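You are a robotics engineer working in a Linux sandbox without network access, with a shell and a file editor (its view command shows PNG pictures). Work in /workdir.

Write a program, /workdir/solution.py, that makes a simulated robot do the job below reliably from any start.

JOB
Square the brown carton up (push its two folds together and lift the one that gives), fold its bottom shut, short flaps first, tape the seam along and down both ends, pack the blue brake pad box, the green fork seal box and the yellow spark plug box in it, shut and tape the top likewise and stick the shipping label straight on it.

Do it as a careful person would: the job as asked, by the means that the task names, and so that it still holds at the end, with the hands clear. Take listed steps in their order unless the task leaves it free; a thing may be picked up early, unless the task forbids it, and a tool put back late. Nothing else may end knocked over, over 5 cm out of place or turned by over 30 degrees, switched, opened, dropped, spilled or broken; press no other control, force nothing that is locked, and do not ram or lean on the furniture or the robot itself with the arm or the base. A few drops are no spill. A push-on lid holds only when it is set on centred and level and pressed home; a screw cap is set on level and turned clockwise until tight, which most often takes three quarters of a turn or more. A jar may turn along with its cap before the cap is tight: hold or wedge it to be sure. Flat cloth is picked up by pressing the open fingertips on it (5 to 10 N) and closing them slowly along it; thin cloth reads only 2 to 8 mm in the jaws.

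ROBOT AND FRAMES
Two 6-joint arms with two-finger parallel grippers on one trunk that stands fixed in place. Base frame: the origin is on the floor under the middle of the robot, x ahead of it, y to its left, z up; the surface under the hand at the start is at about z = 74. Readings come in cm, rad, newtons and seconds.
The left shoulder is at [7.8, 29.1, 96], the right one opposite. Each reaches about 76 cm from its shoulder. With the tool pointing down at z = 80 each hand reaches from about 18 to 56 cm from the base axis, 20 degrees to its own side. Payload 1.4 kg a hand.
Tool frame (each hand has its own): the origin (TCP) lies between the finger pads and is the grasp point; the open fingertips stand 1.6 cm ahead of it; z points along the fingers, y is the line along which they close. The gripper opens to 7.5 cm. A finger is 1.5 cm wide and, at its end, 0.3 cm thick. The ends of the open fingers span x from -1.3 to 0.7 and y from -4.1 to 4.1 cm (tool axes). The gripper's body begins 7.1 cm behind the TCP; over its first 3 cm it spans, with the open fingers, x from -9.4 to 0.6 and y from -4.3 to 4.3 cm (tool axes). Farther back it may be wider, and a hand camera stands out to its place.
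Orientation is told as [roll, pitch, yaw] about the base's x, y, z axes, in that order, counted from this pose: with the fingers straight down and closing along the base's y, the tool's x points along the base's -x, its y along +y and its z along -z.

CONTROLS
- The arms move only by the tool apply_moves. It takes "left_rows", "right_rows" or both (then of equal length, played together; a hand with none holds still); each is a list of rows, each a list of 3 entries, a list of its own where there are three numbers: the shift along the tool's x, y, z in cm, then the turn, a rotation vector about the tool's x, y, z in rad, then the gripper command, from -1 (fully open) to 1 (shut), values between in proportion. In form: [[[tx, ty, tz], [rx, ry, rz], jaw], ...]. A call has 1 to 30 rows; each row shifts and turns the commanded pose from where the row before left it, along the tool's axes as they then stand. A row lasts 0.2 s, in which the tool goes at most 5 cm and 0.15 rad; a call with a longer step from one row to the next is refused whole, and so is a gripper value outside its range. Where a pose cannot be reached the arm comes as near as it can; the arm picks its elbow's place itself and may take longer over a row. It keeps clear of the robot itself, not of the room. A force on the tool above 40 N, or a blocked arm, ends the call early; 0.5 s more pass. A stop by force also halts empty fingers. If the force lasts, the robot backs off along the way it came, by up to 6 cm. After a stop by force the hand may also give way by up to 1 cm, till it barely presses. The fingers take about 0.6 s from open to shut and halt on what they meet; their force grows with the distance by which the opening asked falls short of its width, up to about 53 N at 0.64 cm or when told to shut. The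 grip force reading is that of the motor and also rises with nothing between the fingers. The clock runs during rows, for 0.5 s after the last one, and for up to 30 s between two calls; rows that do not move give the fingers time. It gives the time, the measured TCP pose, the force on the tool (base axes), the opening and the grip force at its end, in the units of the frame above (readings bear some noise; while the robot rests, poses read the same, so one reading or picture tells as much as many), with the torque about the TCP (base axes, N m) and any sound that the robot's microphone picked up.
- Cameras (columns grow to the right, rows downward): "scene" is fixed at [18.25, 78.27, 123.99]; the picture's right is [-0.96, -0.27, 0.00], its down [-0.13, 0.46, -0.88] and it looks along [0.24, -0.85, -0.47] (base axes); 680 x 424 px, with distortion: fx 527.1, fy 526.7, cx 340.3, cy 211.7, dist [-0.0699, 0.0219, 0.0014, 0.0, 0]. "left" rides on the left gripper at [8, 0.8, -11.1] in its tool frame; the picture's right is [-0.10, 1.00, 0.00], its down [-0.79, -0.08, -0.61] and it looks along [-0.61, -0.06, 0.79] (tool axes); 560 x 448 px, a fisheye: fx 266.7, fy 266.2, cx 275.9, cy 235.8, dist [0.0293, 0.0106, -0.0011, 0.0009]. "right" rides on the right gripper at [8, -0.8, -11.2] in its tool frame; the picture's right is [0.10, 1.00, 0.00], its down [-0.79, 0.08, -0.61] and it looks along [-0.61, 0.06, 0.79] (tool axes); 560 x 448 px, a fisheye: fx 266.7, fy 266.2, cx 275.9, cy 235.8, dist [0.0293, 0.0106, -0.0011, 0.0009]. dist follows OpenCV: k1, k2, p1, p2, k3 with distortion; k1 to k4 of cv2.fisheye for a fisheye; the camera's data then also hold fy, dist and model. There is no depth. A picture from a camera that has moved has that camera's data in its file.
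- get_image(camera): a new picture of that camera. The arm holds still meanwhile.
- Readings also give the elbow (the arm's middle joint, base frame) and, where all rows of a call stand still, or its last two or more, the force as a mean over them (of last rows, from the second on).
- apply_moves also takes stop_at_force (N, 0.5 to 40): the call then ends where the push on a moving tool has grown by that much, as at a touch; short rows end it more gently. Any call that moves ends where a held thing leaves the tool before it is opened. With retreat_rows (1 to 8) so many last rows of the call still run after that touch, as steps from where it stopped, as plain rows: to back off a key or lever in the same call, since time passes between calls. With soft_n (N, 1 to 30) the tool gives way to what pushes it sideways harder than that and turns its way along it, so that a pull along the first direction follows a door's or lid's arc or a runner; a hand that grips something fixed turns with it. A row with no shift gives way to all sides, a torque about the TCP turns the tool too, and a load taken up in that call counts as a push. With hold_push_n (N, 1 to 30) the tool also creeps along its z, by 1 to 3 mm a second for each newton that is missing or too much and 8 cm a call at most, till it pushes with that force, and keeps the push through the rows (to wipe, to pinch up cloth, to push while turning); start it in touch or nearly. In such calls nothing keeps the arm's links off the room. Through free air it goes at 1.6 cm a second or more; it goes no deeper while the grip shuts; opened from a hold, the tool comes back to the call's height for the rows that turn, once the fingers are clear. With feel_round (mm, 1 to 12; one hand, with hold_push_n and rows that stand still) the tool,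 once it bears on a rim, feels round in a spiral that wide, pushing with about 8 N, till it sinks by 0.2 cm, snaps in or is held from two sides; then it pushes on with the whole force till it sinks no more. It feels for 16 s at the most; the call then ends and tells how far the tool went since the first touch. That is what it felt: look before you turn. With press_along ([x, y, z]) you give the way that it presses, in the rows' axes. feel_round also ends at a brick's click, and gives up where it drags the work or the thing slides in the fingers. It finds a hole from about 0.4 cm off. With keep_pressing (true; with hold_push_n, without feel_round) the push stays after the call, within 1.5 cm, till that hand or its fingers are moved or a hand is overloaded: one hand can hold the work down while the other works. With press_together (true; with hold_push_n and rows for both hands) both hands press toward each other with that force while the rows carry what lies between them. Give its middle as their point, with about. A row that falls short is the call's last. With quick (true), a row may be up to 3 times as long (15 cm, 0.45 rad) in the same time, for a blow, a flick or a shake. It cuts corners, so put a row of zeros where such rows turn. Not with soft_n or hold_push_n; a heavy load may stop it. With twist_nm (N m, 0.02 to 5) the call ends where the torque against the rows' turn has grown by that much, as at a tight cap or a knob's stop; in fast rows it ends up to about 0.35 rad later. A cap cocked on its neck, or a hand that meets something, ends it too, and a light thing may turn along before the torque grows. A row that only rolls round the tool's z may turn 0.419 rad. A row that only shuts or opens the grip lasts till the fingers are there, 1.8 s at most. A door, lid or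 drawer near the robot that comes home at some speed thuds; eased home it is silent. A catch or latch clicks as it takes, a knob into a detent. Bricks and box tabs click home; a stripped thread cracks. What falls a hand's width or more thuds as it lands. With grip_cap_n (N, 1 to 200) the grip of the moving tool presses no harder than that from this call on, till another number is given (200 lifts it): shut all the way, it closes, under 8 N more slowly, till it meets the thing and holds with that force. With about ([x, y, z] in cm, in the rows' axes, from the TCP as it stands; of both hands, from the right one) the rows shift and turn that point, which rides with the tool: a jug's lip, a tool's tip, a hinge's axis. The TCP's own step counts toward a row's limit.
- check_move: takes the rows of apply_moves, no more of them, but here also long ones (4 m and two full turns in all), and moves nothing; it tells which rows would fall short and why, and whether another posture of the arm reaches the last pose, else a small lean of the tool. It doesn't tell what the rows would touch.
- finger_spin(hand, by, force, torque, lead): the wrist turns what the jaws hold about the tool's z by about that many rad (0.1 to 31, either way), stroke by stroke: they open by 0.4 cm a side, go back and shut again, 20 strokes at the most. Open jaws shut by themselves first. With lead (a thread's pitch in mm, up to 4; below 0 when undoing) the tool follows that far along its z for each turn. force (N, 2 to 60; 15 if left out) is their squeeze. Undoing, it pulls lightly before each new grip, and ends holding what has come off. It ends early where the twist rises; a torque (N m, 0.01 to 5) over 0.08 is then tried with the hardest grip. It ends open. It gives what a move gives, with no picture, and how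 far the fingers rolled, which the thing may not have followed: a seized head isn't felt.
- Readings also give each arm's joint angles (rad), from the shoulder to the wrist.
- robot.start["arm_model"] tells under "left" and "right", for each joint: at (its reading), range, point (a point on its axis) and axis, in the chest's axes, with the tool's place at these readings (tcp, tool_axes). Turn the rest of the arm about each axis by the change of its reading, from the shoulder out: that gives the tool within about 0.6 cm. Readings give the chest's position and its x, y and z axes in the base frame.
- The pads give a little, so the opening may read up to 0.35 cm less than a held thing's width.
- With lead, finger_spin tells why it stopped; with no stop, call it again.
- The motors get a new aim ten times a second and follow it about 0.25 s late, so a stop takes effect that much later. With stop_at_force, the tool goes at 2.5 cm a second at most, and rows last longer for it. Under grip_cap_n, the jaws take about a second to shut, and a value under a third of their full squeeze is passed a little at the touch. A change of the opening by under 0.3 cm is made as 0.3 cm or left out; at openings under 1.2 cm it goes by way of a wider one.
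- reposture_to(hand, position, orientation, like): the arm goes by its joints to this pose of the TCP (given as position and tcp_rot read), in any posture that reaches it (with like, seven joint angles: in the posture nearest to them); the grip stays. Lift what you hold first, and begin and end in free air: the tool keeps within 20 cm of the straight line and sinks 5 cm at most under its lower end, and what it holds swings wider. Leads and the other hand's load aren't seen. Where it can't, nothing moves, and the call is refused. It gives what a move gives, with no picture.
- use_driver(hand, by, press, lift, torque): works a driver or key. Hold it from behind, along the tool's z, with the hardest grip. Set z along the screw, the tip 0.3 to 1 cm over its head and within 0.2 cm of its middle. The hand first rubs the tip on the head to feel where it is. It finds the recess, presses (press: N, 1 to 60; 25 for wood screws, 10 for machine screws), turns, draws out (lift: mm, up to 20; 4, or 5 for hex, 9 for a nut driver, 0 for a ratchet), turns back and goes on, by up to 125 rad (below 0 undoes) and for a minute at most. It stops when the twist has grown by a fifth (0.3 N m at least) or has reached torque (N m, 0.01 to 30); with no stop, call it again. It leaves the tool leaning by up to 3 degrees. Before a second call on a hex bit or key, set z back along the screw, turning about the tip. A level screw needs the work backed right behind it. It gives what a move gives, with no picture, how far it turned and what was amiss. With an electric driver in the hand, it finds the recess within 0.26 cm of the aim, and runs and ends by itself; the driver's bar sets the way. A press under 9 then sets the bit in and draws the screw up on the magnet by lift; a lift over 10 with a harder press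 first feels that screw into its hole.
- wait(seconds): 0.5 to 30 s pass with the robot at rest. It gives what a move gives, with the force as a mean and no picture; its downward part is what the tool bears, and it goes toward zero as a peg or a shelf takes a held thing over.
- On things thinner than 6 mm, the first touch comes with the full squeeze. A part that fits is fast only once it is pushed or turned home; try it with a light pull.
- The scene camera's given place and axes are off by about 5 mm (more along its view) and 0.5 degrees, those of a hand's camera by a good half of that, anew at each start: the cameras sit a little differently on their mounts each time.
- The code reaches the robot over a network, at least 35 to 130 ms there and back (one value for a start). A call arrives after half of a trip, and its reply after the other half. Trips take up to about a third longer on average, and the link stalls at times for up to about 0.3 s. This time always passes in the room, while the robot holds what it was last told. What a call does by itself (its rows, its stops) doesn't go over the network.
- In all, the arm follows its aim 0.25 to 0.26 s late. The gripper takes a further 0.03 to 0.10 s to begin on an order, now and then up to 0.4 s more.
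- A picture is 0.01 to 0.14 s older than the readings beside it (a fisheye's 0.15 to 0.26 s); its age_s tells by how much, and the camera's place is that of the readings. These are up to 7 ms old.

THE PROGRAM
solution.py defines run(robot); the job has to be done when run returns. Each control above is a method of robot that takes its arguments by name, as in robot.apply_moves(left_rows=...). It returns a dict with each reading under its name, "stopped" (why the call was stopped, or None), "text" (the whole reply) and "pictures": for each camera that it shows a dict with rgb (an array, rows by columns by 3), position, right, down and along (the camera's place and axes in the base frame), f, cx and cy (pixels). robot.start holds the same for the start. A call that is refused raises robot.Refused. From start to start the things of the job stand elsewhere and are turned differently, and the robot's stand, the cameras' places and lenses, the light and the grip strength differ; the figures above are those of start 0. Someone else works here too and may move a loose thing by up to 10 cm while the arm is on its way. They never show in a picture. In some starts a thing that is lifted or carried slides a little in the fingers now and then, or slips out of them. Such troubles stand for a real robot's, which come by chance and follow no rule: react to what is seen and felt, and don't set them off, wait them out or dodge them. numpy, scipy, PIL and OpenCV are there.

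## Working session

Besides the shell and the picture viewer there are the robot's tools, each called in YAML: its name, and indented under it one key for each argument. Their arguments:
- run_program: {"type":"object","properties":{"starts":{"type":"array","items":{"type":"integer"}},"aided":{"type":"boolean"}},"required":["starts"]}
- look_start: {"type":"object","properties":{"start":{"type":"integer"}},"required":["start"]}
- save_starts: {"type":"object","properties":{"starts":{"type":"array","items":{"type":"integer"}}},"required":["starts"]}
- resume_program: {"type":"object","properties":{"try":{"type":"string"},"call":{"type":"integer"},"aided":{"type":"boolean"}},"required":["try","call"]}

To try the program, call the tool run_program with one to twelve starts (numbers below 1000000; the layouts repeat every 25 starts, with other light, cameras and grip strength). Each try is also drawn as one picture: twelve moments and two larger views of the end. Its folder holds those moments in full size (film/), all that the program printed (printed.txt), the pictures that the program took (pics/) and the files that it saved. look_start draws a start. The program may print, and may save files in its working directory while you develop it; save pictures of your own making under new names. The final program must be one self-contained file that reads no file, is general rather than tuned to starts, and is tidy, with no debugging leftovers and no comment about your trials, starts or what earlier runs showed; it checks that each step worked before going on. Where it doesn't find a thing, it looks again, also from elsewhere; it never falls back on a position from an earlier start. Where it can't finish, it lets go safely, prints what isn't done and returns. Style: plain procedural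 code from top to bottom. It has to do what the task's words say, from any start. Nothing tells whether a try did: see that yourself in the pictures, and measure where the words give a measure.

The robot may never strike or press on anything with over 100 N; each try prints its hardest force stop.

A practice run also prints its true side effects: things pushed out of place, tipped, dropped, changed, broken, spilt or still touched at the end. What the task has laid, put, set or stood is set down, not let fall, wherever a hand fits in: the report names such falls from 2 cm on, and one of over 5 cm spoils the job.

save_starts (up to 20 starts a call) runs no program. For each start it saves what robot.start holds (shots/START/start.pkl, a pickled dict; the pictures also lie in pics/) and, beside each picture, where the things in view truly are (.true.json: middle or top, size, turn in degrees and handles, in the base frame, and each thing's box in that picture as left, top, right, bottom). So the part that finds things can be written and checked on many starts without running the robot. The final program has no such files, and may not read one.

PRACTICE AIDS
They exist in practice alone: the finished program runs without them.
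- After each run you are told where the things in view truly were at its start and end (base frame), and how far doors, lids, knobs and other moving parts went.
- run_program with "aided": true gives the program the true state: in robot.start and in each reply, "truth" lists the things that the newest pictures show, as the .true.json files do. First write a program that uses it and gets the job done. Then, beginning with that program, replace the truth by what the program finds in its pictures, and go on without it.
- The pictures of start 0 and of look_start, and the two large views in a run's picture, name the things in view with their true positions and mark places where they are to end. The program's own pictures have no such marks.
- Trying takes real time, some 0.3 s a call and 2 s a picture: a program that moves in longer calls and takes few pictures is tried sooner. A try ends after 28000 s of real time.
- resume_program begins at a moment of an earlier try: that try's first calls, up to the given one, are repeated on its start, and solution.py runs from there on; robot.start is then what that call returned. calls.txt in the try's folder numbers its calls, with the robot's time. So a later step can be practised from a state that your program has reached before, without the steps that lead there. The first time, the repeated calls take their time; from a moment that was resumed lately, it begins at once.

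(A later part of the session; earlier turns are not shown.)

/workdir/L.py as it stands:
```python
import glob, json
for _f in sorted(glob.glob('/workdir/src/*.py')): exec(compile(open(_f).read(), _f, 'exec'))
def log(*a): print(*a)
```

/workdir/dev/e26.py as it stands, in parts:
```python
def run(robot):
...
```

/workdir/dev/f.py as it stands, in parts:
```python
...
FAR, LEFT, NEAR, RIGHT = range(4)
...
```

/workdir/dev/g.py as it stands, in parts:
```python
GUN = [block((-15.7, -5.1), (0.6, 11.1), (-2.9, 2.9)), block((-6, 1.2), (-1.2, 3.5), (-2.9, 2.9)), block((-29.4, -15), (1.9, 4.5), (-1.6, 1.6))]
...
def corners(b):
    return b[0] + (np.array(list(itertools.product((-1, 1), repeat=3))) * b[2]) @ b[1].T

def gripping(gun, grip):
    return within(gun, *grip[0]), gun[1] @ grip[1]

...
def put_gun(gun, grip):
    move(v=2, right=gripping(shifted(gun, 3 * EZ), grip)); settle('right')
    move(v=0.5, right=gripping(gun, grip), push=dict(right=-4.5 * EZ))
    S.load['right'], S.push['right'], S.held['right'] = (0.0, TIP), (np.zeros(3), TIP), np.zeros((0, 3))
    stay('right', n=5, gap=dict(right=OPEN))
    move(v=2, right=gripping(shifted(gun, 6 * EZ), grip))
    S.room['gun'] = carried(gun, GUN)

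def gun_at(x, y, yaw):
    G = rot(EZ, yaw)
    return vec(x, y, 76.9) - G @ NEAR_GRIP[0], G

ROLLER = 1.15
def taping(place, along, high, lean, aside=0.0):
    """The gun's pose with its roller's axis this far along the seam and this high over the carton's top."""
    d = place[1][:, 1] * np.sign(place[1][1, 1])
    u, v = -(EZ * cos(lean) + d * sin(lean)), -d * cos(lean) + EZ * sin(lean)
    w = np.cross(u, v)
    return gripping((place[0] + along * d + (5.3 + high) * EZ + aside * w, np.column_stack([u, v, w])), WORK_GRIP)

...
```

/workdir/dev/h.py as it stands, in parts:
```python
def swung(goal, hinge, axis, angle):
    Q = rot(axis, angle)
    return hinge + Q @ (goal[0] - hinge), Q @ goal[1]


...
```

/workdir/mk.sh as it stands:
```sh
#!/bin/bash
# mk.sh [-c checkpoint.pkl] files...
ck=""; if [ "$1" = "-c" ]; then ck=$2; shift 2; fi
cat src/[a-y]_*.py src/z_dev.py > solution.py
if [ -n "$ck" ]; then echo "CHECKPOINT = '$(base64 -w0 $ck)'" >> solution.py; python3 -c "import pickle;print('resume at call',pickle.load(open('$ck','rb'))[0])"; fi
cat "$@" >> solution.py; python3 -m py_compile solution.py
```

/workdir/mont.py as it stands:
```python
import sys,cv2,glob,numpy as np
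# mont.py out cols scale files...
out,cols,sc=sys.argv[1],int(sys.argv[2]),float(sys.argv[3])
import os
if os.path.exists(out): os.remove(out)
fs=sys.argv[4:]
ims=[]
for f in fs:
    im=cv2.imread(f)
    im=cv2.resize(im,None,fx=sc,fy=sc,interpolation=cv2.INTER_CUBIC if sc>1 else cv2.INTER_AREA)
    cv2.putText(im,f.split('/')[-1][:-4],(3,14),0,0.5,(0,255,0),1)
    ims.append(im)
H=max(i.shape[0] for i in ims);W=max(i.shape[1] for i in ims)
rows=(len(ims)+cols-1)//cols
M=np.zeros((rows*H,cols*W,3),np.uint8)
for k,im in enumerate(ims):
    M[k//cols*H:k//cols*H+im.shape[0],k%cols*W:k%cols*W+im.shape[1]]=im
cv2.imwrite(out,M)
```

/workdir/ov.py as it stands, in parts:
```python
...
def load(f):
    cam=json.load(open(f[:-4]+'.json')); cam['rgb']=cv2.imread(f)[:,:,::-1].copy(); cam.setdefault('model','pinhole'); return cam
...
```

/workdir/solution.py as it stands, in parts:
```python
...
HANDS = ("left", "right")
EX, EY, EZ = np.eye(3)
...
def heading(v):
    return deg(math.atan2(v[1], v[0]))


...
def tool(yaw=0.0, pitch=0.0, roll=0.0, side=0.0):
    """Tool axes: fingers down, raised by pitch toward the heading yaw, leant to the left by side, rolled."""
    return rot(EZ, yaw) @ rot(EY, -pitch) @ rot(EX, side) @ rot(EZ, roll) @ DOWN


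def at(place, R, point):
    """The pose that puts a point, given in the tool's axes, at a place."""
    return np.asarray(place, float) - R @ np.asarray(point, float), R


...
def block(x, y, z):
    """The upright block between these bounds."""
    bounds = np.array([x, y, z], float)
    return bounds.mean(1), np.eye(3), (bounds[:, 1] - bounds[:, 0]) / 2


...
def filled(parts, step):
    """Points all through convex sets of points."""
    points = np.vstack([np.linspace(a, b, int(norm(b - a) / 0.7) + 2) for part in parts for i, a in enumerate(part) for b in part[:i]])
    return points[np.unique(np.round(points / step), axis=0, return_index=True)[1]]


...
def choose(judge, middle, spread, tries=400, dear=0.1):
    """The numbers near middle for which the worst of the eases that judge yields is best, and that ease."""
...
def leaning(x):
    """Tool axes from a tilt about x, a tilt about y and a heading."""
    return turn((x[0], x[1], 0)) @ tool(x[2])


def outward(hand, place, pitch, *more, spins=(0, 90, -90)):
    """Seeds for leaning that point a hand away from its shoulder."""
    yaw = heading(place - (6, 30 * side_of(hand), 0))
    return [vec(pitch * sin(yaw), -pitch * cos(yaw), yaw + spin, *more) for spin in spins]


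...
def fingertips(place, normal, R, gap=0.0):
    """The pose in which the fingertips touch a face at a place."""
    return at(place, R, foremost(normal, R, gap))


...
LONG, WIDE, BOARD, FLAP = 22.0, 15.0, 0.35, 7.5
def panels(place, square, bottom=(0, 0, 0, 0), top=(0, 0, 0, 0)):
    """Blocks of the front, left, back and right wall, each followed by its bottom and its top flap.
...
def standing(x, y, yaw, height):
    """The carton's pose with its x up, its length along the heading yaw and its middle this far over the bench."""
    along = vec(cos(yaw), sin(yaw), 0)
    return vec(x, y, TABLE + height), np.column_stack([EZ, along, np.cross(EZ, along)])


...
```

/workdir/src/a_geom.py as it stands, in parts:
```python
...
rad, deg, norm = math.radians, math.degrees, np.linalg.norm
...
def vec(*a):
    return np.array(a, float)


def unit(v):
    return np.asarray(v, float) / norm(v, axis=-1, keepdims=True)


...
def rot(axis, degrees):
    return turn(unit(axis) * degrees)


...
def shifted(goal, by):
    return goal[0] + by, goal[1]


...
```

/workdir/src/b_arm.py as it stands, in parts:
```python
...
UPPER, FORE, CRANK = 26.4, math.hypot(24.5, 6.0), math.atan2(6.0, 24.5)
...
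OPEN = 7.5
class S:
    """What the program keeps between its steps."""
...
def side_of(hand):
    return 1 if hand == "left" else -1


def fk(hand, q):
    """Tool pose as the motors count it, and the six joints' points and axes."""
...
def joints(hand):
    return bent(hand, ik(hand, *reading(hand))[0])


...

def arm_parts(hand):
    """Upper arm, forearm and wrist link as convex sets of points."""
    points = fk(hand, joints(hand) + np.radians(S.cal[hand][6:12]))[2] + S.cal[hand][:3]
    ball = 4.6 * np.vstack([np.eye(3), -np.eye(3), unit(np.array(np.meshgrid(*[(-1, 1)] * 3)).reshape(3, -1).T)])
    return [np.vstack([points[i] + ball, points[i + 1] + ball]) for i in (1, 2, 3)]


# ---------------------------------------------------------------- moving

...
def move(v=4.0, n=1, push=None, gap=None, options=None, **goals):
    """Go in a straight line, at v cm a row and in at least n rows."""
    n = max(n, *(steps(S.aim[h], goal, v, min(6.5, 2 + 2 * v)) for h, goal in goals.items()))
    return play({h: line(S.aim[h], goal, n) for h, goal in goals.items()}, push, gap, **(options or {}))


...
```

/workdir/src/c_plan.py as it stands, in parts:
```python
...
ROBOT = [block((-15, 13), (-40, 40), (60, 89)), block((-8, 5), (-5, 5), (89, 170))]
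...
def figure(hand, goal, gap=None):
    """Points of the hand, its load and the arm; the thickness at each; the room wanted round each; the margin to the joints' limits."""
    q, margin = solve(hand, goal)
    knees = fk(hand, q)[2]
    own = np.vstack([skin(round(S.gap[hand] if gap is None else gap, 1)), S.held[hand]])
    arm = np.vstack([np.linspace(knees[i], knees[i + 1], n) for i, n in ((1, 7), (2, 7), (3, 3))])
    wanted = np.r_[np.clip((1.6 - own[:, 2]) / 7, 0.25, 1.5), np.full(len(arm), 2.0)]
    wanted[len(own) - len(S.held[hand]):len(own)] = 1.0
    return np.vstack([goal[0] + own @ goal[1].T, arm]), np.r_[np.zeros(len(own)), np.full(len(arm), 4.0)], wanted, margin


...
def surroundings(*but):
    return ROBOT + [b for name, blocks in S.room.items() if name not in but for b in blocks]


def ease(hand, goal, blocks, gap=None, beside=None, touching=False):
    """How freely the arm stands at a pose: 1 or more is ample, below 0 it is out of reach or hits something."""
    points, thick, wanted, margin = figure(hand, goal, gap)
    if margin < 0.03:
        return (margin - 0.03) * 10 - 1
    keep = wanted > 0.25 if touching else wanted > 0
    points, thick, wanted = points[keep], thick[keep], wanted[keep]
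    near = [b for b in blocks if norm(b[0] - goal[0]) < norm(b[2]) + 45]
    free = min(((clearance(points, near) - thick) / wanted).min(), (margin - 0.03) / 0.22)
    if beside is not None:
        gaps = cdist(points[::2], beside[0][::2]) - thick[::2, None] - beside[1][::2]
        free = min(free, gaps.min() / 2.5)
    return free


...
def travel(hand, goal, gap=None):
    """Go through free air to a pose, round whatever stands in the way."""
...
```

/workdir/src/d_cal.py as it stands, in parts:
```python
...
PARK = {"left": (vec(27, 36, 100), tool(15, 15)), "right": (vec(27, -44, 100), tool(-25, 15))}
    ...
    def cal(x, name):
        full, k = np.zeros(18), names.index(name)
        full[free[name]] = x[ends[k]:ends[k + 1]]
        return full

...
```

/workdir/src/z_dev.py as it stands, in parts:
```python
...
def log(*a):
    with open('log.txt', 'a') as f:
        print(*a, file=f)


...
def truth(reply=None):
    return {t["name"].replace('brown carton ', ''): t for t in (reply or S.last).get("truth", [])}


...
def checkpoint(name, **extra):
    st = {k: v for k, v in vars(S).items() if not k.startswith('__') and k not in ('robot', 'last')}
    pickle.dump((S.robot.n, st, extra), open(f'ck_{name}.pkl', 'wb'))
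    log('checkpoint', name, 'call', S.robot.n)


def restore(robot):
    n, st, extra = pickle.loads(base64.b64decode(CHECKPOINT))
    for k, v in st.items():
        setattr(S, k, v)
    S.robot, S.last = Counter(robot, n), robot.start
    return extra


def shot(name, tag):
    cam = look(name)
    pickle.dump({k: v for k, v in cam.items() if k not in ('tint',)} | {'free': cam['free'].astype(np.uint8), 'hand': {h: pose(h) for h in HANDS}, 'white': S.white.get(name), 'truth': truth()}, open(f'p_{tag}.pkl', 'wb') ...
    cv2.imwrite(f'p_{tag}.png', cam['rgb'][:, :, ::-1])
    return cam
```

View /workdir/v/a.png

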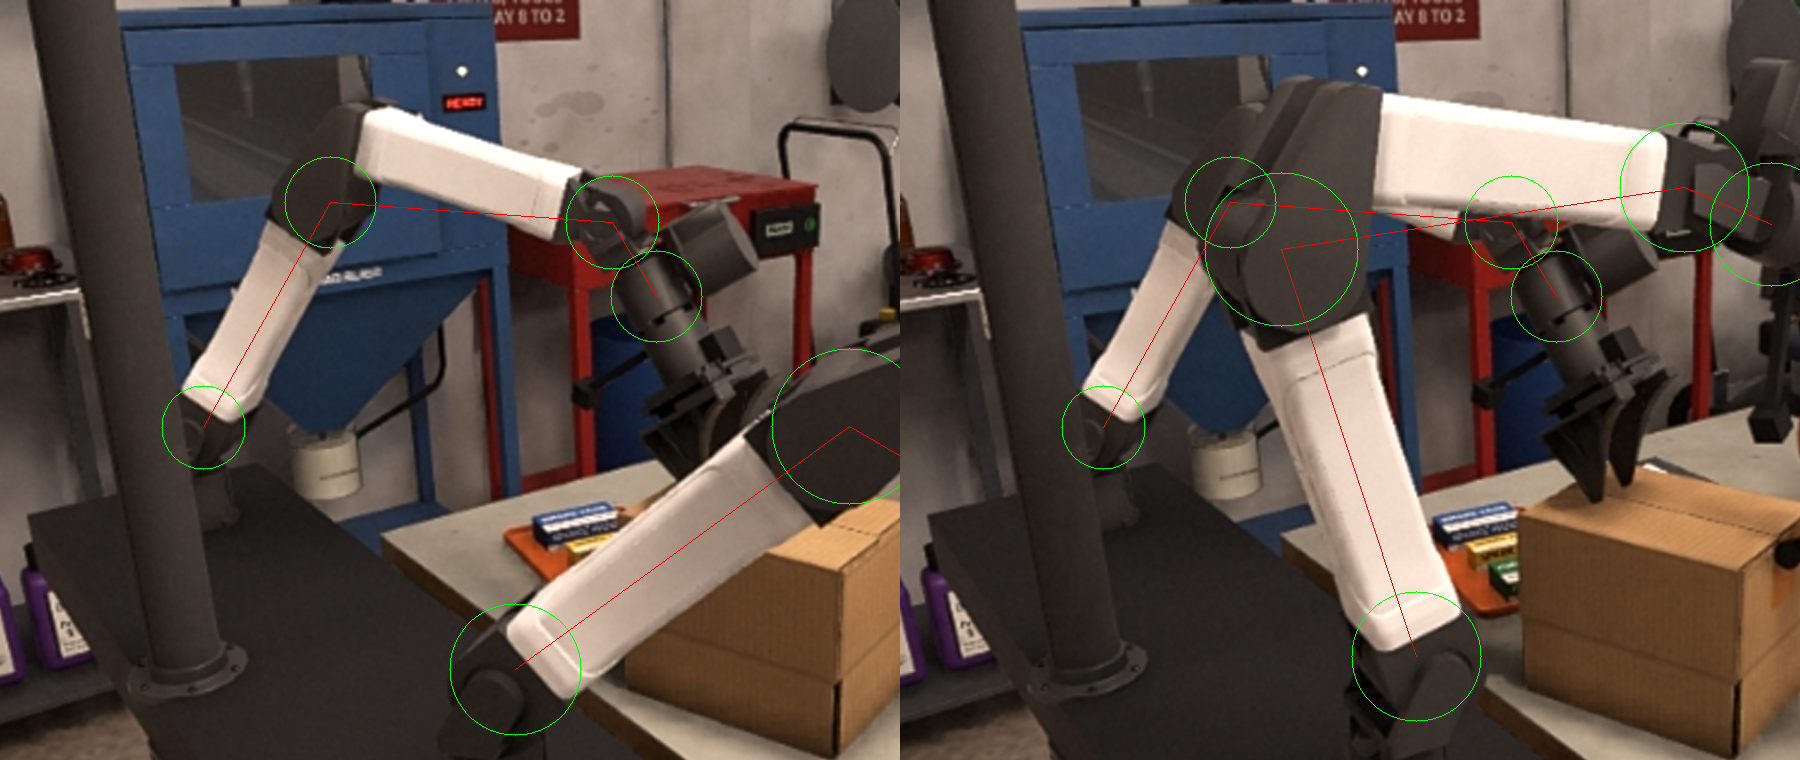

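```bash
cd /workdir; python3 - <<'E'
s=open('src/b_arm.py').read()
old=s[s.index('def arm_parts(hand):'):s.index('# ---------------------------------------------------------------- moving')]
new='''def skeleton(hand, q):
    """The arm as a line through its shoulder, elbow, crank and two wrist joints to the wrist's motor."""
    points, axes = fk(hand, q)[2:]
    crank = points[2] + rot(axes[2], deg(CRANK) - 90) @ (points[3] - points[2]) * 6 / FORE
    return np.array([*points[1:3], crank, *points[3:5], points[4] + 7 * side_of(hand) * axes[4] + 0.2 * (points[3] - points[4])])


def arm_parts(hand):
    """The arm's links as convex sets of points."""
    points = skeleton(hand, joints(hand) + np.radians(S.cal[hand][6:12])) + S.cal[hand][:3]
    ball = 4.6 * np.vstack([np.eye(3), -np.eye(3), unit(np.array(np.meshgrid(*[(-1, 1)] * 3)).reshape(3, -1).T)])
    return [np.vstack([a + ball, b + ball]) for a, b in zip(points, points[1:])]


'''
open('src/b_arm.py','w').write(s.replace(old,new))
s=open('src/c_plan.py').read()
s=s.replace("    knees = fk(hand, q)[2]\n","    knees = skeleton(hand, q)\n")
s=s.replace("arm = np.vstack([np.linspace(knees[i], knees[i + 1], n) for i, n in ((1, 7), (2, 7), (3, 3))])","arm = np.vstack([np.linspace(a, b, n) for a, b, n in zip(knees, knees[1:], (9, 2, 9, 3, 2))])")
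s=s.replace("""        gaps = cdist(points[::2], beside[0][::2]) - thick[::2, None] - beside[1][::2]
""","""        mine, theirs = ((np.arange(len(t)) % 2 == 0) | (t > 0) for t in (thick, beside[1]))
        gaps = cdist(points[mine], beside[0][theirs]) - thick[mine, None] - beside[1][theirs]
""")
open('src/c_plan.py','w').write(s)
E
python3 - <<'E'
import os; os.chdir('/workdir')
from L import *
import pickle,time
for k,v in pickle.load(open('ck_wall.pkl','rb'))[1].items(): setattr(S,k,v)
print(skeleton('left',vec(0,0,math.pi/2,math.pi/2,math.pi/2,0)), skeleton('right',vec(0,0,math.pi/2,math.pi/2,math.pi/2,0)))
f=figure('left',S.aim['left']); print(len(f[0]), len(figure('right',S.aim['right'])[0]))
t=time.time()
for i in range(100): ease('right',S.aim['right'],surroundings(),beside=f)
print((time.time()-t)*10,'ms')
t=time.time()
for i in range(100): ease('left',S.aim['left'],ROBOT)
print((time.time()-t)*10,'ms')
E
```

```text
[[  8.    30.    96.  ]
 [  8.    30.   122.4 ]
 [  8.    30.   128.4 ]
 [ 32.5   30.   128.4 ]
 [ 32.5   30.   121.  ]
 [ 39.5   30.   122.48]] [[  8.   -30.    96.  ]
 [  8.   -30.   122.4 ]
 [  8.   -30.   128.4 ]
 [ 32.5  -30.   128.4 ]
 [ 32.5  -30.   121.  ]
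 [ 39.5  -30.   122.48]]
422 577
1.2362194061279297 ms
0.25356292724609375 ms
```

```bash
cd /workdir; ./mk.sh -c ck_wall.pkl dev/f.py dev/g.py dev/h.py dev/e26.py >/dev/null; cat > r9.py <<'E'
import sys,os
os.environ['OMP_NUM_THREADS']='1'; os.environ['OPENBLAS_NUM_THREADS']='1'
exec(open('/workdir/solution.py').read().split('def run(robot)')[0])
import pickle
restore_ = pickle.load(open('ck_wall.pkl','rb'))[1]
for k,v in restore_.items(): setattr(S,k,v)
for h in HANDS: S.cal[h]=np.r_[0,0,0,0,-1.0,np.zeros(13)]
END = LONG / 2 + BOARD + ROLLER
table=[block((20,100),(-100,60),(60,74))]
WORK_GRIP=(vec(-19.5,3.2,0),tool(180,float(sys.argv[1])))
S.held['right'] = (filled([corners(b) for b in GUN], 2.0) - WORK_GRIP[0]) @ WORK_GRIP[1]
def test(x,y,psi,height):
    pl=standing(x,y,psi,height); d=pl[1][:,1]; far=vec(d[1],-d[0],0)
    box=[(pl[0]-EZ*(height-5.3)/2,pl[1],vec((height+5.3)/2,11.35,7.85))]
    def left(z):
        return fingertips(pl[0]+5.3*EZ+z[0]*d+z[1]*far,EZ,leaning(z[2:5]))
    res=[]
    for gam in (45,55,70):
        G=[taping(pl,*a) for a in ((END,-5,gam),(END+0.5,ROLLER+0.5,gam))]
        er=min(ease('right',g,ROBOT+table,2.2) for g in G)
        if er<0.3 and gam>45: continue
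        F=[figure('right',g,2.2) for g in G]; f=(np.vstack([a[0] for a in F]),np.r_[F[0][1],F[1][1]])
        def judge(z):
            yield (9.5-abs(z[0]))/1
            yield (7-abs(z[1]))/1
            yield ease('left',left(z),ROBOT+table+box,0,touching=True)
            yield ease('left',left(z),ROBOT,0,beside=f,touching=True)
        z,e=max((choose(judge,(al,4,*outward('left',pl[0],p,spins=(0,))[0]),(5,3,20,20,30),250,0.02) for al,p in ((5,45),(-3,30))),key=lambda b:b[1])
        res.append((min(e,er),er,gam,z))
        if res[-1][0]>0.95: break
    st=min(ease('right',taping(pl,*a),ROBOT+table,2.2) for a in ((-END-2,-5.5,0),(-END,ROLLER,0)))
    cr=[]
    for flap in (NEAR,FAR):
        blocks=panels(pl,90,(0,)*4,(0 if flap==NEAR else 0,92,47,92))
        c,A,s=blocks[3*flap]; hinge,axis=c+s[0]*EZ,np.cross(EZ,A[:,2])
        pose_at=lambda x,angle,back=0.0: swung(at(hinge+x[1]*d+x[2]*EZ,tool(heading(-d),x[0]),back*EZ),hinge,axis,angle)
        def judge(x):
            yield (10.3 - x[1]) * 2
            yield (6.2 - x[2]) * 2
            yield (x[2] - 4) * 2
            for angle, back in ((82, 0), (60, 0), (0, 4.5), (0, 0), (40, 0), (50, 4.5)):
                yield 2 * ease('left', pose_at(x, angle, back), ROBOT+table + [blocks[3 * (2 - flap) + 2]] + (blocks[::3] if angle < 70 else []), 3.0 if back else 0.3, touching=True)
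        cr.append(choose(judge,(75,9.3,5.5),(12,0.7,0.5),120)[1])
    return max(res,key=lambda r:r[0]),st,cr
for x,y in ((38,-12),(44,-12),(50,-12),(38,-20),(44,-20),(50,-20),(38,-28),(44,-28),(50,-28)):
    for psi in (90,105,120,135,150):
        out=[]
        for height in (12.6,5.3):
            (e,er,gam,z),st,cr=test(x,y,psi,height); out.append(f'end{e:5.1f} r{min(er,1):5.1f} g{gam} st{min(st,1):5.1f} cr{cr[0]:5.1f}{cr[1]:5.1f} |')
        print(x,y,'%3d'%psi,*out,flush=True)
E
(python3 r9.py -20 > /tmp/a.txt &  python3 r9.py -35 > /tmp/b.txt; wait); paste /tmp/a.txt <(cut -c11- /tmp/b.txt)
```

```text
38 -12  90 end -4.9 r -4.9 g45 st  1.0 cr  1.0  0.5 | end -1.8 r -1.8 g45 st  1.0 cr  1.0 -0.2 |	 end-12.4 r-12.4 g45 st  1.0 cr  1.0  0.5 | end -9.3 r -9.3 g45 st  1.0 cr  1.0 -0.2 |
38 -12 105 end -0.3 r  1.0 g45 st  1.0 cr  1.0  0.3 | end -0.3 r  1.0 g45 st  1.0 cr  1.0 -0.2 |	 end -5.0 r -5.0 g45 st  1.0 cr  1.0  0.3 | end -2.5 r -2.5 g45 st  1.0 cr  1.0 -0.2 |
38 -12 120 end  0.0 r  0.0 g45 st  1.0 cr  1.0  0.4 | end -0.1 r -0.1 g45 st  1.0 cr  0.6 -0.2 |	 end  0.3 r  0.3 g45 st  1.0 cr  1.0  0.4 | end  0.2 r  0.2 g45 st  1.0 cr  0.6 -0.2 |
38 -12 135 end -2.2 r -2.2 g45 st  1.0 cr  0.9  1.0 | end -2.2 r -2.2 g45 st  1.0 cr -0.1 -2.0 |	 end -1.8 r -1.8 g45 st  1.0 cr  0.9  1.0 | end -1.8 r -1.8 g45 st  1.0 cr -0.1 -2.0 |
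38 -12 150 end -1.5 r -1.5 g45 st  1.0 cr  0.4  0.9 | end -1.5 r -1.5 g45 st  1.0 cr -0.1 -0.2 |	 end -2.9 r -2.9 g45 st  1.0 cr  0.4  0.9 | end -3.0 r -3.0 g45 st  1.0 cr -0.1 -0.2 |
44 -12  90 end -4.8 r -4.8 g45 st  1.0 cr  1.0  1.0 | end -1.8 r -1.8 g45 st  1.0 cr  1.0 -0.1 |	 end-13.3 r-13.3 g45 st  1.0 cr  1.0  1.0 | end-10.2 r-10.2 g45 st  1.0 cr  1.0 -0.1 |
44 -12 105 end  0.4 r  0.8 g70 st  1.0 cr  1.0  0.8 | end  0.7 r  0.8 g70 st  1.0 cr  1.0 -0.1 |	 end -5.0 r -5.0 g45 st  1.0 cr  1.0  0.8 | end -1.4 r -1.4 g45 st  1.0 cr  1.0 -0.1 |
44 -12 120 end  0.9 r  1.0 g45 st  1.0 cr  1.0  0.9 | end  1.0 r  1.0 g45 st  1.0 cr  1.0  0.2 |	 end  0.6 r  1.0 g45 st  1.0 cr  1.0  0.9 | end  0.5 r  1.0 g45 st  1.0 cr  1.0  0.2 |
44 -12 135 end  1.0 r  1.0 g45 st  1.0 cr  1.0  1.0 | end  0.9 r  0.9 g45 st  1.0 cr  0.3  0.3 |	 end  0.9 r  0.9 g45 st  1.0 cr  1.0  1.0 | end  0.9 r  0.9 g45 st  1.0 cr  0.3  0.3 |
44 -12 150 end  0.9 r  0.9 g45 st  1.0 cr  1.0  1.0 | end  0.9 r  0.9 g45 st  1.0 cr -0.1  0.4 |	 end -0.3 r -0.3 g45 st -3.0 cr  1.0  1.0 | end -0.3 r -0.3 g45 st  1.0 cr -0.1  0.4 |
50 -12  90 end -6.1 r -6.1 g45 st  1.0 cr  1.0  1.0 | end -3.2 r -3.2 g45 st  1.0 cr  1.0  1.0 |	 end-14.7 r-14.7 g45 st  1.0 cr  1.0  1.0 | end-11.7 r-11.7 g45 st  1.0 cr  1.0  1.0 |
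50 -12 105 end  0.5 r  0.9 g70 st  1.0 cr  1.0  1.0 | end  0.8 r  1.0 g70 st  1.0 cr  1.0  0.3 |	 end -5.8 r -5.8 g45 st  1.0 cr  1.0  1.0 | end -2.3 r -2.3 g45 st  1.0 cr  1.0  0.3 |
50 -12 120 end  0.7 r  1.0 g45 st  1.0 cr  1.0  1.0 | end  0.5 r  1.0 g55 st  1.0 cr  1.0  0.3 |	 end -0.1 r  1.0 g45 st  1.0 cr  1.0  1.0 | end  0.3 r  1.0 g45 st  1.0 cr  1.0  0.3 |
50 -12 135 end  1.0 r  1.0 g45 st  1.0 cr  1.0  1.0 | end  1.0 r  1.0 g45 st  1.0 cr  1.0  0.8 |	 end  1.0 r  1.0 g45 st -2.8 cr  1.0  1.0 | end  1.0 r  1.0 g45 st  1.0 cr  1.0  0.8 |
50 -12 150 end  1.0 r  1.0 g45 st -2.4 cr  1.0  1.0 | end  1.0 r  1.0 g45 st  1.0 cr  0.5  1.0 |	 end  1.0 r  1.0 g45 st -7.6 cr  1.0  1.0 | end  1.0 r  1.0 g45 st -3.5 cr  0.5  1.0 |
38 -20  90 end  0.5 r  1.0 g45 st  1.0 cr  1.0  1.0 | end -0.8 r  0.8 g55 st  1.0 cr  1.0  0.3 |	 end -5.3 r -5.3 g45 st  1.0 cr  1.0  1.0 | end -4.0 r -4.0 g45 st  1.0 cr  1.0  0.3 |
38 -20 105 end  0.6 r  1.0 g45 st  1.0 cr  1.0  1.0 | end  0.5 r  1.0 g55 st  1.0 cr  1.0  0.2 |	 end -0.1 r  0.5 g45 st  1.0 cr  1.0  1.0 | end -1.0 r  1.0 g45 st  1.0 cr  1.0  0.2 |
38 -20 120 end  0.3 r  0.3 g45 st  1.0 cr  1.0  1.0 | end  0.2 r  0.2 g45 st  1.0 cr  1.0  0.2 |	 end  0.6 r  0.6 g45 st  1.0 cr  1.0  1.0 | end  0.6 r  0.6 g45 st  1.0 cr  1.0  0.2 |
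38 -20 135 end -1.3 r -1.3 g45 st  1.0 cr  1.0  1.0 | end -1.4 r -1.4 g45 st  1.0 cr -0.2 -0.2 |	 end -1.8 r -1.8 g45 st  1.0 cr  1.0  1.0 | end -1.8 r -1.8 g45 st  1.0 cr -0.2 -0.2 |
38 -20 150 end -0.2 r -0.2 g45 st  1.0 cr  0.6  0.7 | end -0.2 r -0.2 g45 st  1.0 cr  0.1 -0.6 |	 end -0.9 r -0.9 g45 st  0.0 cr  0.6  0.7 | end -0.9 r -0.9 g45 st  1.0 cr  0.1 -0.6 |
44 -20  90 end  0.8 r  1.0 g45 st  1.0 cr  1.0  1.0 | end  0.1 r  0.5 g70 st  1.0 cr  1.0  1.0 |	 end -6.2 r -6.2 g45 st  1.0 cr  1.0  1.0 | end -2.7 r -2.7 g45 st  1.0 cr  1.0  1.0 |
44 -20 105 end  0.2 r  1.0 g70 st  1.0 cr  1.0  1.0 | end  0.4 r  1.0 g70 st  1.0 cr  1.0  0.4 |	 end -1.0 r  1.0 g45 st  1.0 cr  1.0  1.0 | end  0.1 r  0.5 g70 st  1.0 cr  1.0  0.4 |
44 -20 120 end  1.0 r  1.0 g45 st  1.0 cr  1.0  1.0 | end  1.0 r  1.0 g45 st  1.0 cr  1.0  0.7 |	 end  1.0 r  1.0 g45 st  1.0 cr  1.0  1.0 | end  1.0 r  1.0 g45 st  1.0 cr  1.0  0.7 |
44 -20 135 end  1.0 r  1.0 g45 st  1.0 cr  1.0  1.0 | end  1.0 r  1.0 g45 st  1.0 cr  1.0  1.0 |	 end  1.0 r  1.0 g45 st  0.4 cr  1.0  1.0 | end  1.0 r  1.0 g45 st  1.0 cr  1.0  1.0 |
44 -20 150 end  1.0 r  1.0 g45 st  0.4 cr  1.0  1.0 | end  0.1 r  0.1 g45 st  1.0 cr  0.8  1.0 |	 end  1.0 r  1.0 g45 st -4.6 cr  1.0  1.0 | end  1.0 r  1.0 g45 st  0.4 cr  0.8  1.0 |
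50 -20  90 end  0.7 r  0.7 g45 st  1.0 cr  1.0  1.0 | end  0.5 r  1.0 g45 st  1.0 cr  1.0  1.0 |	 end -7.8 r -7.8 g45 st  1.0 cr  1.0  1.0 | end -4.5 r -4.5 g45 st  1.0 cr  1.0  1.0 |
50 -20 105 end  0.1 r  1.0 g70 st  1.0 cr  1.0  1.0 | end  0.2 r  1.0 g70 st  1.0 cr  1.0  1.0 |	 end  0.9 r  0.9 g45 st  1.0 cr  1.0  1.0 | end  0.2 r  1.0 g45 st  1.0 cr  1.0  1.0 |
50 -20 120 end  1.0 r  1.0 g45 st  1.0 cr  1.0  1.0 | end  1.0 r  1.0 g45 st  1.0 cr  1.0  1.0 |	 end  0.9 r  1.0 g45 st  0.6 cr  1.0  1.0 | end  1.0 r  1.0 g45 st  1.0 cr  1.0  1.0 |
50 -20 135 end  1.0 r  1.0 g45 st  1.0 cr  1.0  1.0 | end  1.0 r  1.0 g45 st  1.0 cr  1.0  1.0 |	 end  1.0 r  1.0 g45 st -4.2 cr  1.0  1.0 | end  1.0 r  1.0 g45 st  0.6 cr  1.0  1.0 |
50 -20 150 end  1.0 r  1.0 g45 st -4.5 cr  1.0  1.0 | end  0.4 r  0.4 g45 st  0.2 cr  1.0  1.0 |	 end  1.0 r  1.0 g45 st -9.1 cr  1.0  1.0 | end  1.0 r  1.0 g45 st -4.9 cr  1.0  1.0 |
38 -28  90 end  0.7 r  1.0 g45 st  1.0 cr  1.0  1.0 | end -0.4 r  0.4 g70 st  1.0 cr  1.0  1.0 |	 end  0.1 r  0.1 g45 st  1.0 cr  1.0  1.0 | end  1.0 r  1.0 g45 st  1.0 cr  1.0  1.0 |
38 -28 105 end  0.9 r  1.0 g45 st  1.0 cr  1.0  1.0 | end  1.0 r  1.0 g45 st  1.0 cr  1.0  1.0 |	 end  0.6 r  1.0 g45 st  1.0 cr  1.0  1.0 | end  0.7 r  1.0 g45 st  1.0 cr  1.0  1.0 |
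38 -28 120 end  0.8 r  0.8 g45 st  1.0 cr  1.0  1.0 | end  0.8 r  0.8 g45 st  1.0 cr  1.0  1.0 |	 end  1.0 r  1.0 g45 st  1.0 cr  1.0  1.0 | end  1.0 r  1.0 g45 st  1.0 cr  1.0  1.0 |
38 -28 135 end  1.0 r  1.0 g45 st  1.0 cr  1.0  1.0 | end  0.4 r  0.4 g45 st  1.0 cr -0.2 -0.2 |	 end -0.5 r -0.5 g45 st  0.4 cr  1.0  1.0 | end -0.6 r -0.6 g45 st  1.0 cr -0.2 -0.2 |
38 -28 150 end  0.9 r  0.9 g55 st -2.9 cr  0.3  0.8 | end -1.2 r -1.2 g45 st  1.0 cr -0.2 -0.6 |	 end  1.0 r  1.0 g45 st -4.6 cr  0.3  0.8 | end  1.0 r  1.0 g45 st  0.3 cr -0.2 -0.6 |
44 -28  90 end  1.0 r  1.0 g45 st  1.0 cr  1.0  1.0 | end  0.9 r  1.0 g55 st  1.0 cr  1.0  1.0 |	 end  0.7 r  0.7 g45 st  1.0 cr  1.0  1.0 | end  1.0 r  1.0 g45 st  1.0 cr  1.0  1.0 |
44 -28 105 end -0.2 r  1.0 g70 st  1.0 cr  1.0  1.0 | end  0.2 r  1.0 g70 st  1.0 cr  1.0  1.0 |	 end  0.9 r  1.0 g45 st  1.0 cr  1.0  1.0 | end  0.9 r  1.0 g45 st  1.0 cr  1.0  1.0 |
44 -28 120 end  1.0 r  1.0 g45 st  1.0 cr  1.0  1.0 | end  1.0 r  1.0 g45 st  1.0 cr  1.0  1.0 |	 end  1.0 r  1.0 g45 st  1.0 cr  1.0  1.0 | end  1.0 r  1.0 g45 st  1.0 cr  1.0  1.0 |
44 -28 135 end  1.0 r  1.0 g45 st  1.0 cr  1.0  1.0 | end  0.3 r  0.3 g45 st  1.0 cr  1.0  1.0 |	 end  1.0 r  1.0 g45 st -2.9 cr  1.0  1.0 | end  1.0 r  1.0 g45 st  1.0 cr  1.0  1.0 |
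44 -28 150 end  0.8 r  0.8 g45 st -4.4 cr  1.0  1.0 | end -1.4 r -1.4 g45 st  0.3 cr  1.0  1.0 |	 end  1.0 r  1.0 g45 st -7.4 cr  1.0  1.0 | end  0.6 r  0.6 g45 st -3.1 cr  1.0  1.0 |
50 -28  90 end  0.6 r  1.0 g45 st  1.0 cr  1.0  0.3 | end -0.7 r  1.0 g70 st  1.0 cr  1.0  0.3 |	 end -1.4 r -1.4 g45 st  1.0 cr  1.0  0.3 | end  1.0 r  1.0 g45 st  1.0 cr  1.0  0.3 |
50 -28 105 end -1.0 r  1.0 g55 st  1.0 cr  1.0  1.0 | end  0.2 r  1.0 g70 st  1.0 cr  1.0  1.0 |	 end  0.3 r  1.0 g55 st  1.0 cr  1.0  1.0 | end -0.7 r  1.0 g70 st  1.0 cr  1.0  1.0 |
50 -28 120 end  1.0 r  1.0 g45 st  1.0 cr  1.0  1.0 | end  1.0 r  1.0 g45 st  1.0 cr  1.0  1.0 |	 end  1.0 r  1.0 g45 st -2.0 cr  1.0  1.0 | end  1.0 r  1.0 g45 st  1.0 cr  1.0  1.0 |
50 -28 135 end  1.0 r  1.0 g45 st -1.9 cr  1.0  1.0 | end  0.6 r  0.6 g45 st  1.0 cr  1.0  1.0 |	 end  1.0 r  1.0 g45 st -6.8 cr  1.0  1.0 | end  1.0 r  1.0 g55 st -2.5 cr  1.0  1.0 |
50 -28 150 end  1.0 r  1.0 g45 st -8.2 cr  1.0  1.0 | end -1.2 r -1.2 g45 st -4.5 cr  1.0  1.0 |	 end  1.0 r  1.0 g45 st-11.6 cr  1.0  1.0 | end  0.6 r  0.6 g45 st -7.6 cr  1.0  1.0 |
```

```bash
cd /workdir; python3 - <<'E'
import json,glob
for k in range(25):
    T={}
    for c in ('scene','left','right'):
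        for t in json.load(open(f'shots/{k}/pics/000_{c}.true.json'))['things']: T[t['name']]=t
    if k==1:
        for n,t in T.items():
            if 'flap' not in n and 'wall' not in n: print({a:b for a,b in t.items() if a!='box'})
    f=lambda n: (T[n]['centre'][:2],T[n]['yaw']) if n in T else None
    print(k,f('brown carton'),'feed',f('label feeder'),'lab',f('shipping label'),'tray',f('orange spares tray'),'gun',f('red tape gun'))
E
cat > dev/e27.py <<'E'

def run(robot):
    restore(robot)
    pl = standing(42.3, -15.4, 108, 12.6); shape = (89, (0,) * 4, (90,) * 4)
    S.room['carton'] = panels(pl, *shape)
    S.room['feeder'] = [block((56, 69), (6, 19), (74, 82))]
    move(v=1, right=taping(pl, 18, 3, 55), push=dict(right=0 * EZ))
    gun = gun_at(40, -62, 30)
    travel('right', gripping(shifted(gun, 6 * EZ), WORK_GRIP)); put_gun(gun, WORK_GRIP)
    travel('right', PARK['right'], OPEN)
    checkpoint('lab0')
    for i, (p, R) in enumerate([(vec(50, 12.5, 90), tool(-10, 45)), (vec(48, 12.5, 84), tool(-10, 70, 90)), (vec(54, 16, 87), tool(-30, 70, 90))]):
        travel('left', (p, R), OPEN); shot('left', 'l%d' % i)
        log([t for k, t in truth().items() if 'label' in k])
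    travel('right', (vec(58, -22, 98), tool(10, 55)), OPEN); shot('right', 'r0')
    travel('right', (vec(62, -14, 92), tool(10, 50)), OPEN); shot('right', 'r1')
E
./mk.sh -c ck_down.pkl dev/f.py dev/g.py dev/h.py dev/e27.py; python3 dry.py 1
```

```text
0 ([43.0, -7.0], -90.0) feed ([57.3, 21.7], -84.0) lab ([54.8, 21.4], -84.0) tray ([38.8, 21.5], -80.0) gun None
{'name': 'brown carton', 'centre': [48.0, -12.0, 74.2], 'size': [22.0, 10.1, 0.4], 'yaw': -90.0, 'tilt': 0, 'foot_top_z': [74.0, 74.3]}
{'name': 'blue brake pad box', 'centre': [46.6, 25.2, 75.8], 'size': [9.5, 5.0, 2.8], 'yaw': -9.0, 'tilt': 0, 'foot_top_z': [74.4, 77.2]}
{'name': 'brown carton inside', 'top': [43.5, -12.0, 81.8], 'size': [20.8, 13.8], 'yaw': -90.0}
{'name': 'green fork seal box', 'centre': [43.9, 10.5, 75.7], 'size': [7.5, 5.6, 2.6], 'yaw': -10.0, 'tilt': 0, 'foot_top_z': [74.4, 77.0]}
{'name': 'yellow spark plug box', 'centre': [45.8, 17.7, 75.7], 'size': [9.0, 2.6, 2.6], 'yaw': -8.0, 'tilt': 0, 'foot_top_z': [74.4, 77.0]}
{'name': 'shipping label', 'centre': [59.9, 13.0, 81.5], 'size': [7.6, 11.4, 0.0], 'yaw': -90.0, 'tilt': 0, 'foot_top_z': [81.4, 81.6]}
1 ([48.0, -12.0], -90.0) feed None lab ([59.9, 13.0], -90.0) tray None gun None
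2 ([52.4, -21.5], -89.0) feed None lab ([63.3, -2.6], -87.0) tray ([46.6, 4.3], -81.0) gun None
3 ([53.0, -15.5], -90.0) feed None lab ([64.0, 10.8], -106.0) tray ([48.6, 14.6], 94.0) gun None
4 ([53.0, -22.0], -90.0) feed None lab ([64.4, -3.4], -88.0) tray ([46.8, 11.4], 177.0) gun None
5 None feed ([56.6, -2.5], -100.0) lab ([54.1, -2.1], -100.0) tray ([37.4, 3.3], -95.0) gun None
6 ([53.0, -27.0], -90.0) feed None lab ([63.3, -4.3], -91.0) tray None gun None
7 ([53.0, -17.0], -90.0) feed None lab ([63.1, 6.1], -107.0) tray ([46.4, 19.1], -84.0) gun None
8 ([47.2, -21.6], -90.0) feed ([59.7, 7.2], -79.0) lab ([57.1, 6.7], -79.0) tray ([40.9, 8.9], 101.0) gun None
9 ([48.0, -12.0], -90.0) feed None lab ([58.4, 17.4], -93.0) tray ([42.1, 15.5], -87.0) gun None
10 ([47.6, -22.4], -90.0) feed None lab ([58.3, 1.6], -75.0) tray ([40.7, 5.2], -87.0) gun None
11 ([43.0, -22.0], -90.0) feed None lab ([52.9, 3.3], -112.0) tray None gun None
12 ([48.0, -7.0], -90.0) feed None lab ([55.1, 20.9], -91.0) tray None gun None
13 ([48.0, -17.0], -90.0) feed None lab ([58.4, 10.0], -92.0) tray None gun None
14 ([52.3, -20.9], -93.0) feed None lab ([65.0, 8.0], -86.0) tray ([50.0, 13.6], -97.0) gun None
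15 None feed ([64.7, 10.3], -109.0) lab ([62.2, 11.2], -109.0) tray ([45.9, 17.0], -98.0) gun None
16 ([47.7, -10.6], -92.0) feed None lab ([59.9, 14.9], -90.0) tray None gun None
17 ([48.0, -27.0], -90.0) feed None lab ([57.9, -7.0], -89.0) tray ([42.6, 11.2], -180.0) gun None
18 ([48.0, -7.0], -90.0) feed None lab ([58.4, 14.0], -103.0) tray ([40.9, 22.2], -90.0) gun None
19 ([47.2, -20.9], -91.0) feed None lab ([58.6, 1.4], -78.0) tray None gun None
20 ([48.0, -12.0], -90.0) feed None lab ([56.3, 10.3], -92.0) tray ([40.5, 23.3], 92.0) gun None
21 ([52.8, -16.2], -89.0) feed None lab ([65.0, 7.5], -90.0) tray None gun None
22 ([48.0, -17.0], -90.0) feed None lab ([59.6, 12.7], -91.0) tray ([42.0, 16.2], 114.0) gun None
23 ([48.0, -7.0], -90.0) feed None lab ([59.8, 17.1], -87.0) tray ([43.5, 23.7], 80.0) gun None
24 ([43.0, -12.0], -90.0) feed ([56.6, 17.7], -62.0) lab ([54.3, 16.4], -62.0) tray ([34.8, 13.7], -86.0) gun None
resume at call 277
1 dry ok 13 calls 46 s
```

resume_program:
  try: "058_start1"
  call: 277
  aided: true

```text
start 1: the program ran to its end; ended at 666 s after 22 calls; force stops 0; side effects: pc gun on the floor; picture: runs/061_start1/film.png
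truly, at the start (base frame, cm): brown carton middle [48.0, -12.0, 74.2], turned -90.0 degrees; blue brake pad box middle [46.6, 25.2, 75.8], turned -9.0 degrees; brown carton inside top [43.5, -12.0, 81.8], turned -90.0 degrees; green fork seal box middle [43.9, 10.5, 75.7], turned -10.0 degrees; yellow spark plug box middle [45.8, 17.7, 75.7], turned -8.0 degrees; shipping label middle [59.9, 13.0, 81.5], turned -90.0 degrees; brown carton left bottom flap middle [39.5, -8.5, 74.8], turned to 0.0 degrees (shut 90.0, open 0.0); brown carton front bottom flap middle [39.1, -12.0, 74.2], turned to 0.0 degrees (shut 90.0, open 0.0); brown carton left wall middle [48.0, -8.5, 74.8], turned to 2.0 degrees (shut 90.0, open 0.0); brown carton back bottom flap middle [39.1, -27.0, 75.1], turned to 0.0 degrees (shut 90.0, open 0.0); brown carton right bottom flap middle [39.5, -30.5, 74.4], turned to -0.0 degrees (shut 90.0, open 0.0); brown carton back wall middle [48.0, -27.0, 75.1], turned to 178.0 degrees (shut 90.0, open 0.0); brown carton left top flap middle [56.5, -8.5, 74.8], turned to 0.0 degrees (shut 90.0, open 0.0); brown carton front top flap middle [56.9, -12.0, 74.2], turned to 0.0 degrees (shut 90.0, open 0.0); brown carton right wall middle [48.0, -30.5, 74.4], turned to 2.0 degrees (shut 90.0, open 0.0); brown carton back top flap middle [56.9, -27.0, 75.1], turned to 0.0 degrees (shut 90.0, open 0.0)
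truly, at the end (base frame, cm): brown carton middle [36.4, -19.6, 86.6], turned -66.0 degrees; blue brake pad box middle [46.6, 25.2, 75.8], turned -9.0 degrees; brown carton inside top [43.4, -16.5, 91.1], turned -66.0 degrees; green fork seal box middle [43.9, 10.5, 75.7], turned -10.0 degrees; yellow spark plug box middle [45.8, 17.7, 75.7], turned -8.0 degrees; shipping label middle [59.9, 13.0, 81.5], turned -90.0 degrees; label feeder middle [62.5, 13.0, 77.7], turned -90.0 degrees; orange spares tray middle [45.4, 17.8, 74.7], turned -99.0 degrees; brown carton left wall middle [38.9, -6.1, 86.6], turned to 91.2 degrees (shut 90.0, open 0.0); brown carton left top flap middle [38.9, -6.2, 78.2], turned to 1.5 degrees (shut 90.0, open 0.0); brown carton left bottom flap middle [40.5, -9.6, 91.2], turned to 92.4 degrees (shut 90.0, open 0.0); brown carton back wall middle [50.4, -13.1, 86.6], turned to 88.8 degrees (shut 90.0, open 0.0); brown carton back bottom flap middle [46.9, -14.6, 91.7], turned to 90.4 degrees (shut 90.0, open 0.0); brown carton front bottom flap middle [39.9, -18.0, 91.7], turned to 90.5 degrees (shut 90.0, open 0.0); brown carton right bottom flap middle [46.3, -23.1, 91.0], turned to 94.8 degrees (shut 90.0, open 0.0); brown carton front top flap middle [36.5, -19.6, 77.8], turned to 0.9 degrees (shut 90.0, open 0.0)
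truly, parts that move: brown carton left bottom flap turns from 90 (shut) to 0 (open) degrees: 0 at the start, 0 to 92.6 on the way, 92.4 at the end; brown carton front bottom flap turns from 90 (shut) to 0 (open) degrees: 0 at the start, 0 to 90.5 on the way, 90.5 at the end; brown carton left wall turns from 90 (shut) to 0 (open) degrees: 2 at the start, 2 to 91.2 on the way, 91.2 at the end; brown carton back bottom flap turns from 90 (shut) to 0 (open) degrees: 0 at the start, 0 to 90.4 on the way, 90.4 at the end; brown carton right bottom flap turns from 90 (shut) to 0 (open) degrees: -0 at the start, -0 to 94.8 on the way, 94.8 at the end; brown carton back wall turns from 90 (shut) to 0 (open) degrees: 178 at the start, 88.8 to 178 on the way, 88.8 at the end; brown carton left top flap turns from 90 (shut) to 0 (open) degrees: 0 at the start, 0 to 1.5 on the way, 1.5 at the end; brown carton front top flap turns from 90 (shut) to 0 (open) degrees: 0 at the start, 0 to 1 on the way, 0.9 at the end
```

```bash
cd /workdir; R=runs/061_start1; cat $R/log.txt | cut -c1-420; python3 mont.py v/a.png 3 1.0 $R/p_l0.png $R/p_l1.png $R/p_l2.png $R/p_r0.png $R/p_r1.png $R/film/03*.png; ls $R/film
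```

```text
   !! 278  right hand out of reach, approached as far as the arm can: row 11 (row 11: the arm would meet the other arm; short by 0.5 cm and 0.017 rad)
   !! 279  right hand out of reach, approached as far as the arm can: row 1 (row 1: the arm would meet the other arm; short by 4.0 cm and 0.14 rad)
   !! 280  right hand out of reach, approached as far as the arm can: row 1 (row 1: the arm would meet the other arm; short by 3.0 cm and 0.07 rad)
   !! 281  right hand out of reach, approached as far as the arm can: row 1 (row 1: the arm would meet the other arm; short by 1.6 cm and 0.017 rad)
   !! 282  right hand out of reach, approached as far as the arm can: row 1 (row 1: the arm would meet the other arm; short by 1.2 cm and 0.122 rad)
   !! 283  right hand out of reach, approached as far as the arm can: row 1 (row 1: the arm would meet the other arm; short by 4.0 cm and 0.14 rad)
   !! 284  right hand out of reach, approached as far as the arm can: row 1 (row 1: the arm would meet the other arm; short by 2.4 cm and 0.122 rad)
   !! 286  heard: thud
   !! 287  heard: thud
   !! 288  right hand out of reach, approached as far as the arm can: row 7 (row 7: joint 6 at its end (1 is at the shoulder); short by 0.5 cm and 0.052 rad)
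   !! 289  right hand out of reach, approached as far as the arm can: row 1 (row 1: joint 6 at its end (1 is at the shoulder); short by 1.5 cm and 0.087 rad)
checkpoint lab0 call 289
[{'name': 'shipping label', 'centre': [59.9, 13.0, 81.5], 'size': [7.6, 11.4, 0.0], 'yaw': -90.0, 'tilt': 0, 'foot_top_z': [81.4, 81.6]}, {'name': 'label feeder', 'centre': [62.5, 13.0, 77.7], 'size': [12.0, 11.8, 7.5], 'yaw': -90.0, 'tilt': 0, 'foot_top_z': [74.0, 81.5]}]
[{'name': 'shipping label', 'centre': [59.9, 13.0, 81.5], 'size': [7.6, 11.4, 0.0], 'yaw': -90.0, 'tilt': 0, 'foot_top_z': [81.4, 81.6]}, {'name': 'label feeder', 'centre': [62.5, 13.0, 77.7], 'size': [12.0, 11.8, 7.5], 'yaw': -90.0, 'tilt': 0, 'foot_top_z': [74.0, 81.5]}]
[{'name': 'shipping label', 'centre': [59.9, 13.0, 81.5], 'size': [7.6, 11.4, 0.0], 'yaw': -90.0, 'tilt': 0, 'foot_top_z': [81.4, 81.6]}, {'name': 'label feeder', 'centre': [62.5, 13.0, 77.7], 'size': [12.0, 11.8, 7.5], 'yaw': -90.0, 'tilt': 0, 'foot_top_z': [74.0, 81.5]}]
   !! 296  right hand out of reach, approached as far as the arm can: row 1 (row 1: joint 6 at its end (1 is at the shoulder); short by 2.9 cm and 0.07 rad)
   !! 298  right hand out of reach, approached as far as the arm can: row 8 (row 8: the arm would meet the robot's body; short by 4.4 cm and 0.105 rad)
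00_609s.png
01_609s.png
02_609s.png
03_641s.png
04_641s.png
05_641s.png
06_641s.png
07_641s.png
08_641s.png
09_666s.png
10_666s.png
11_666s.png
```

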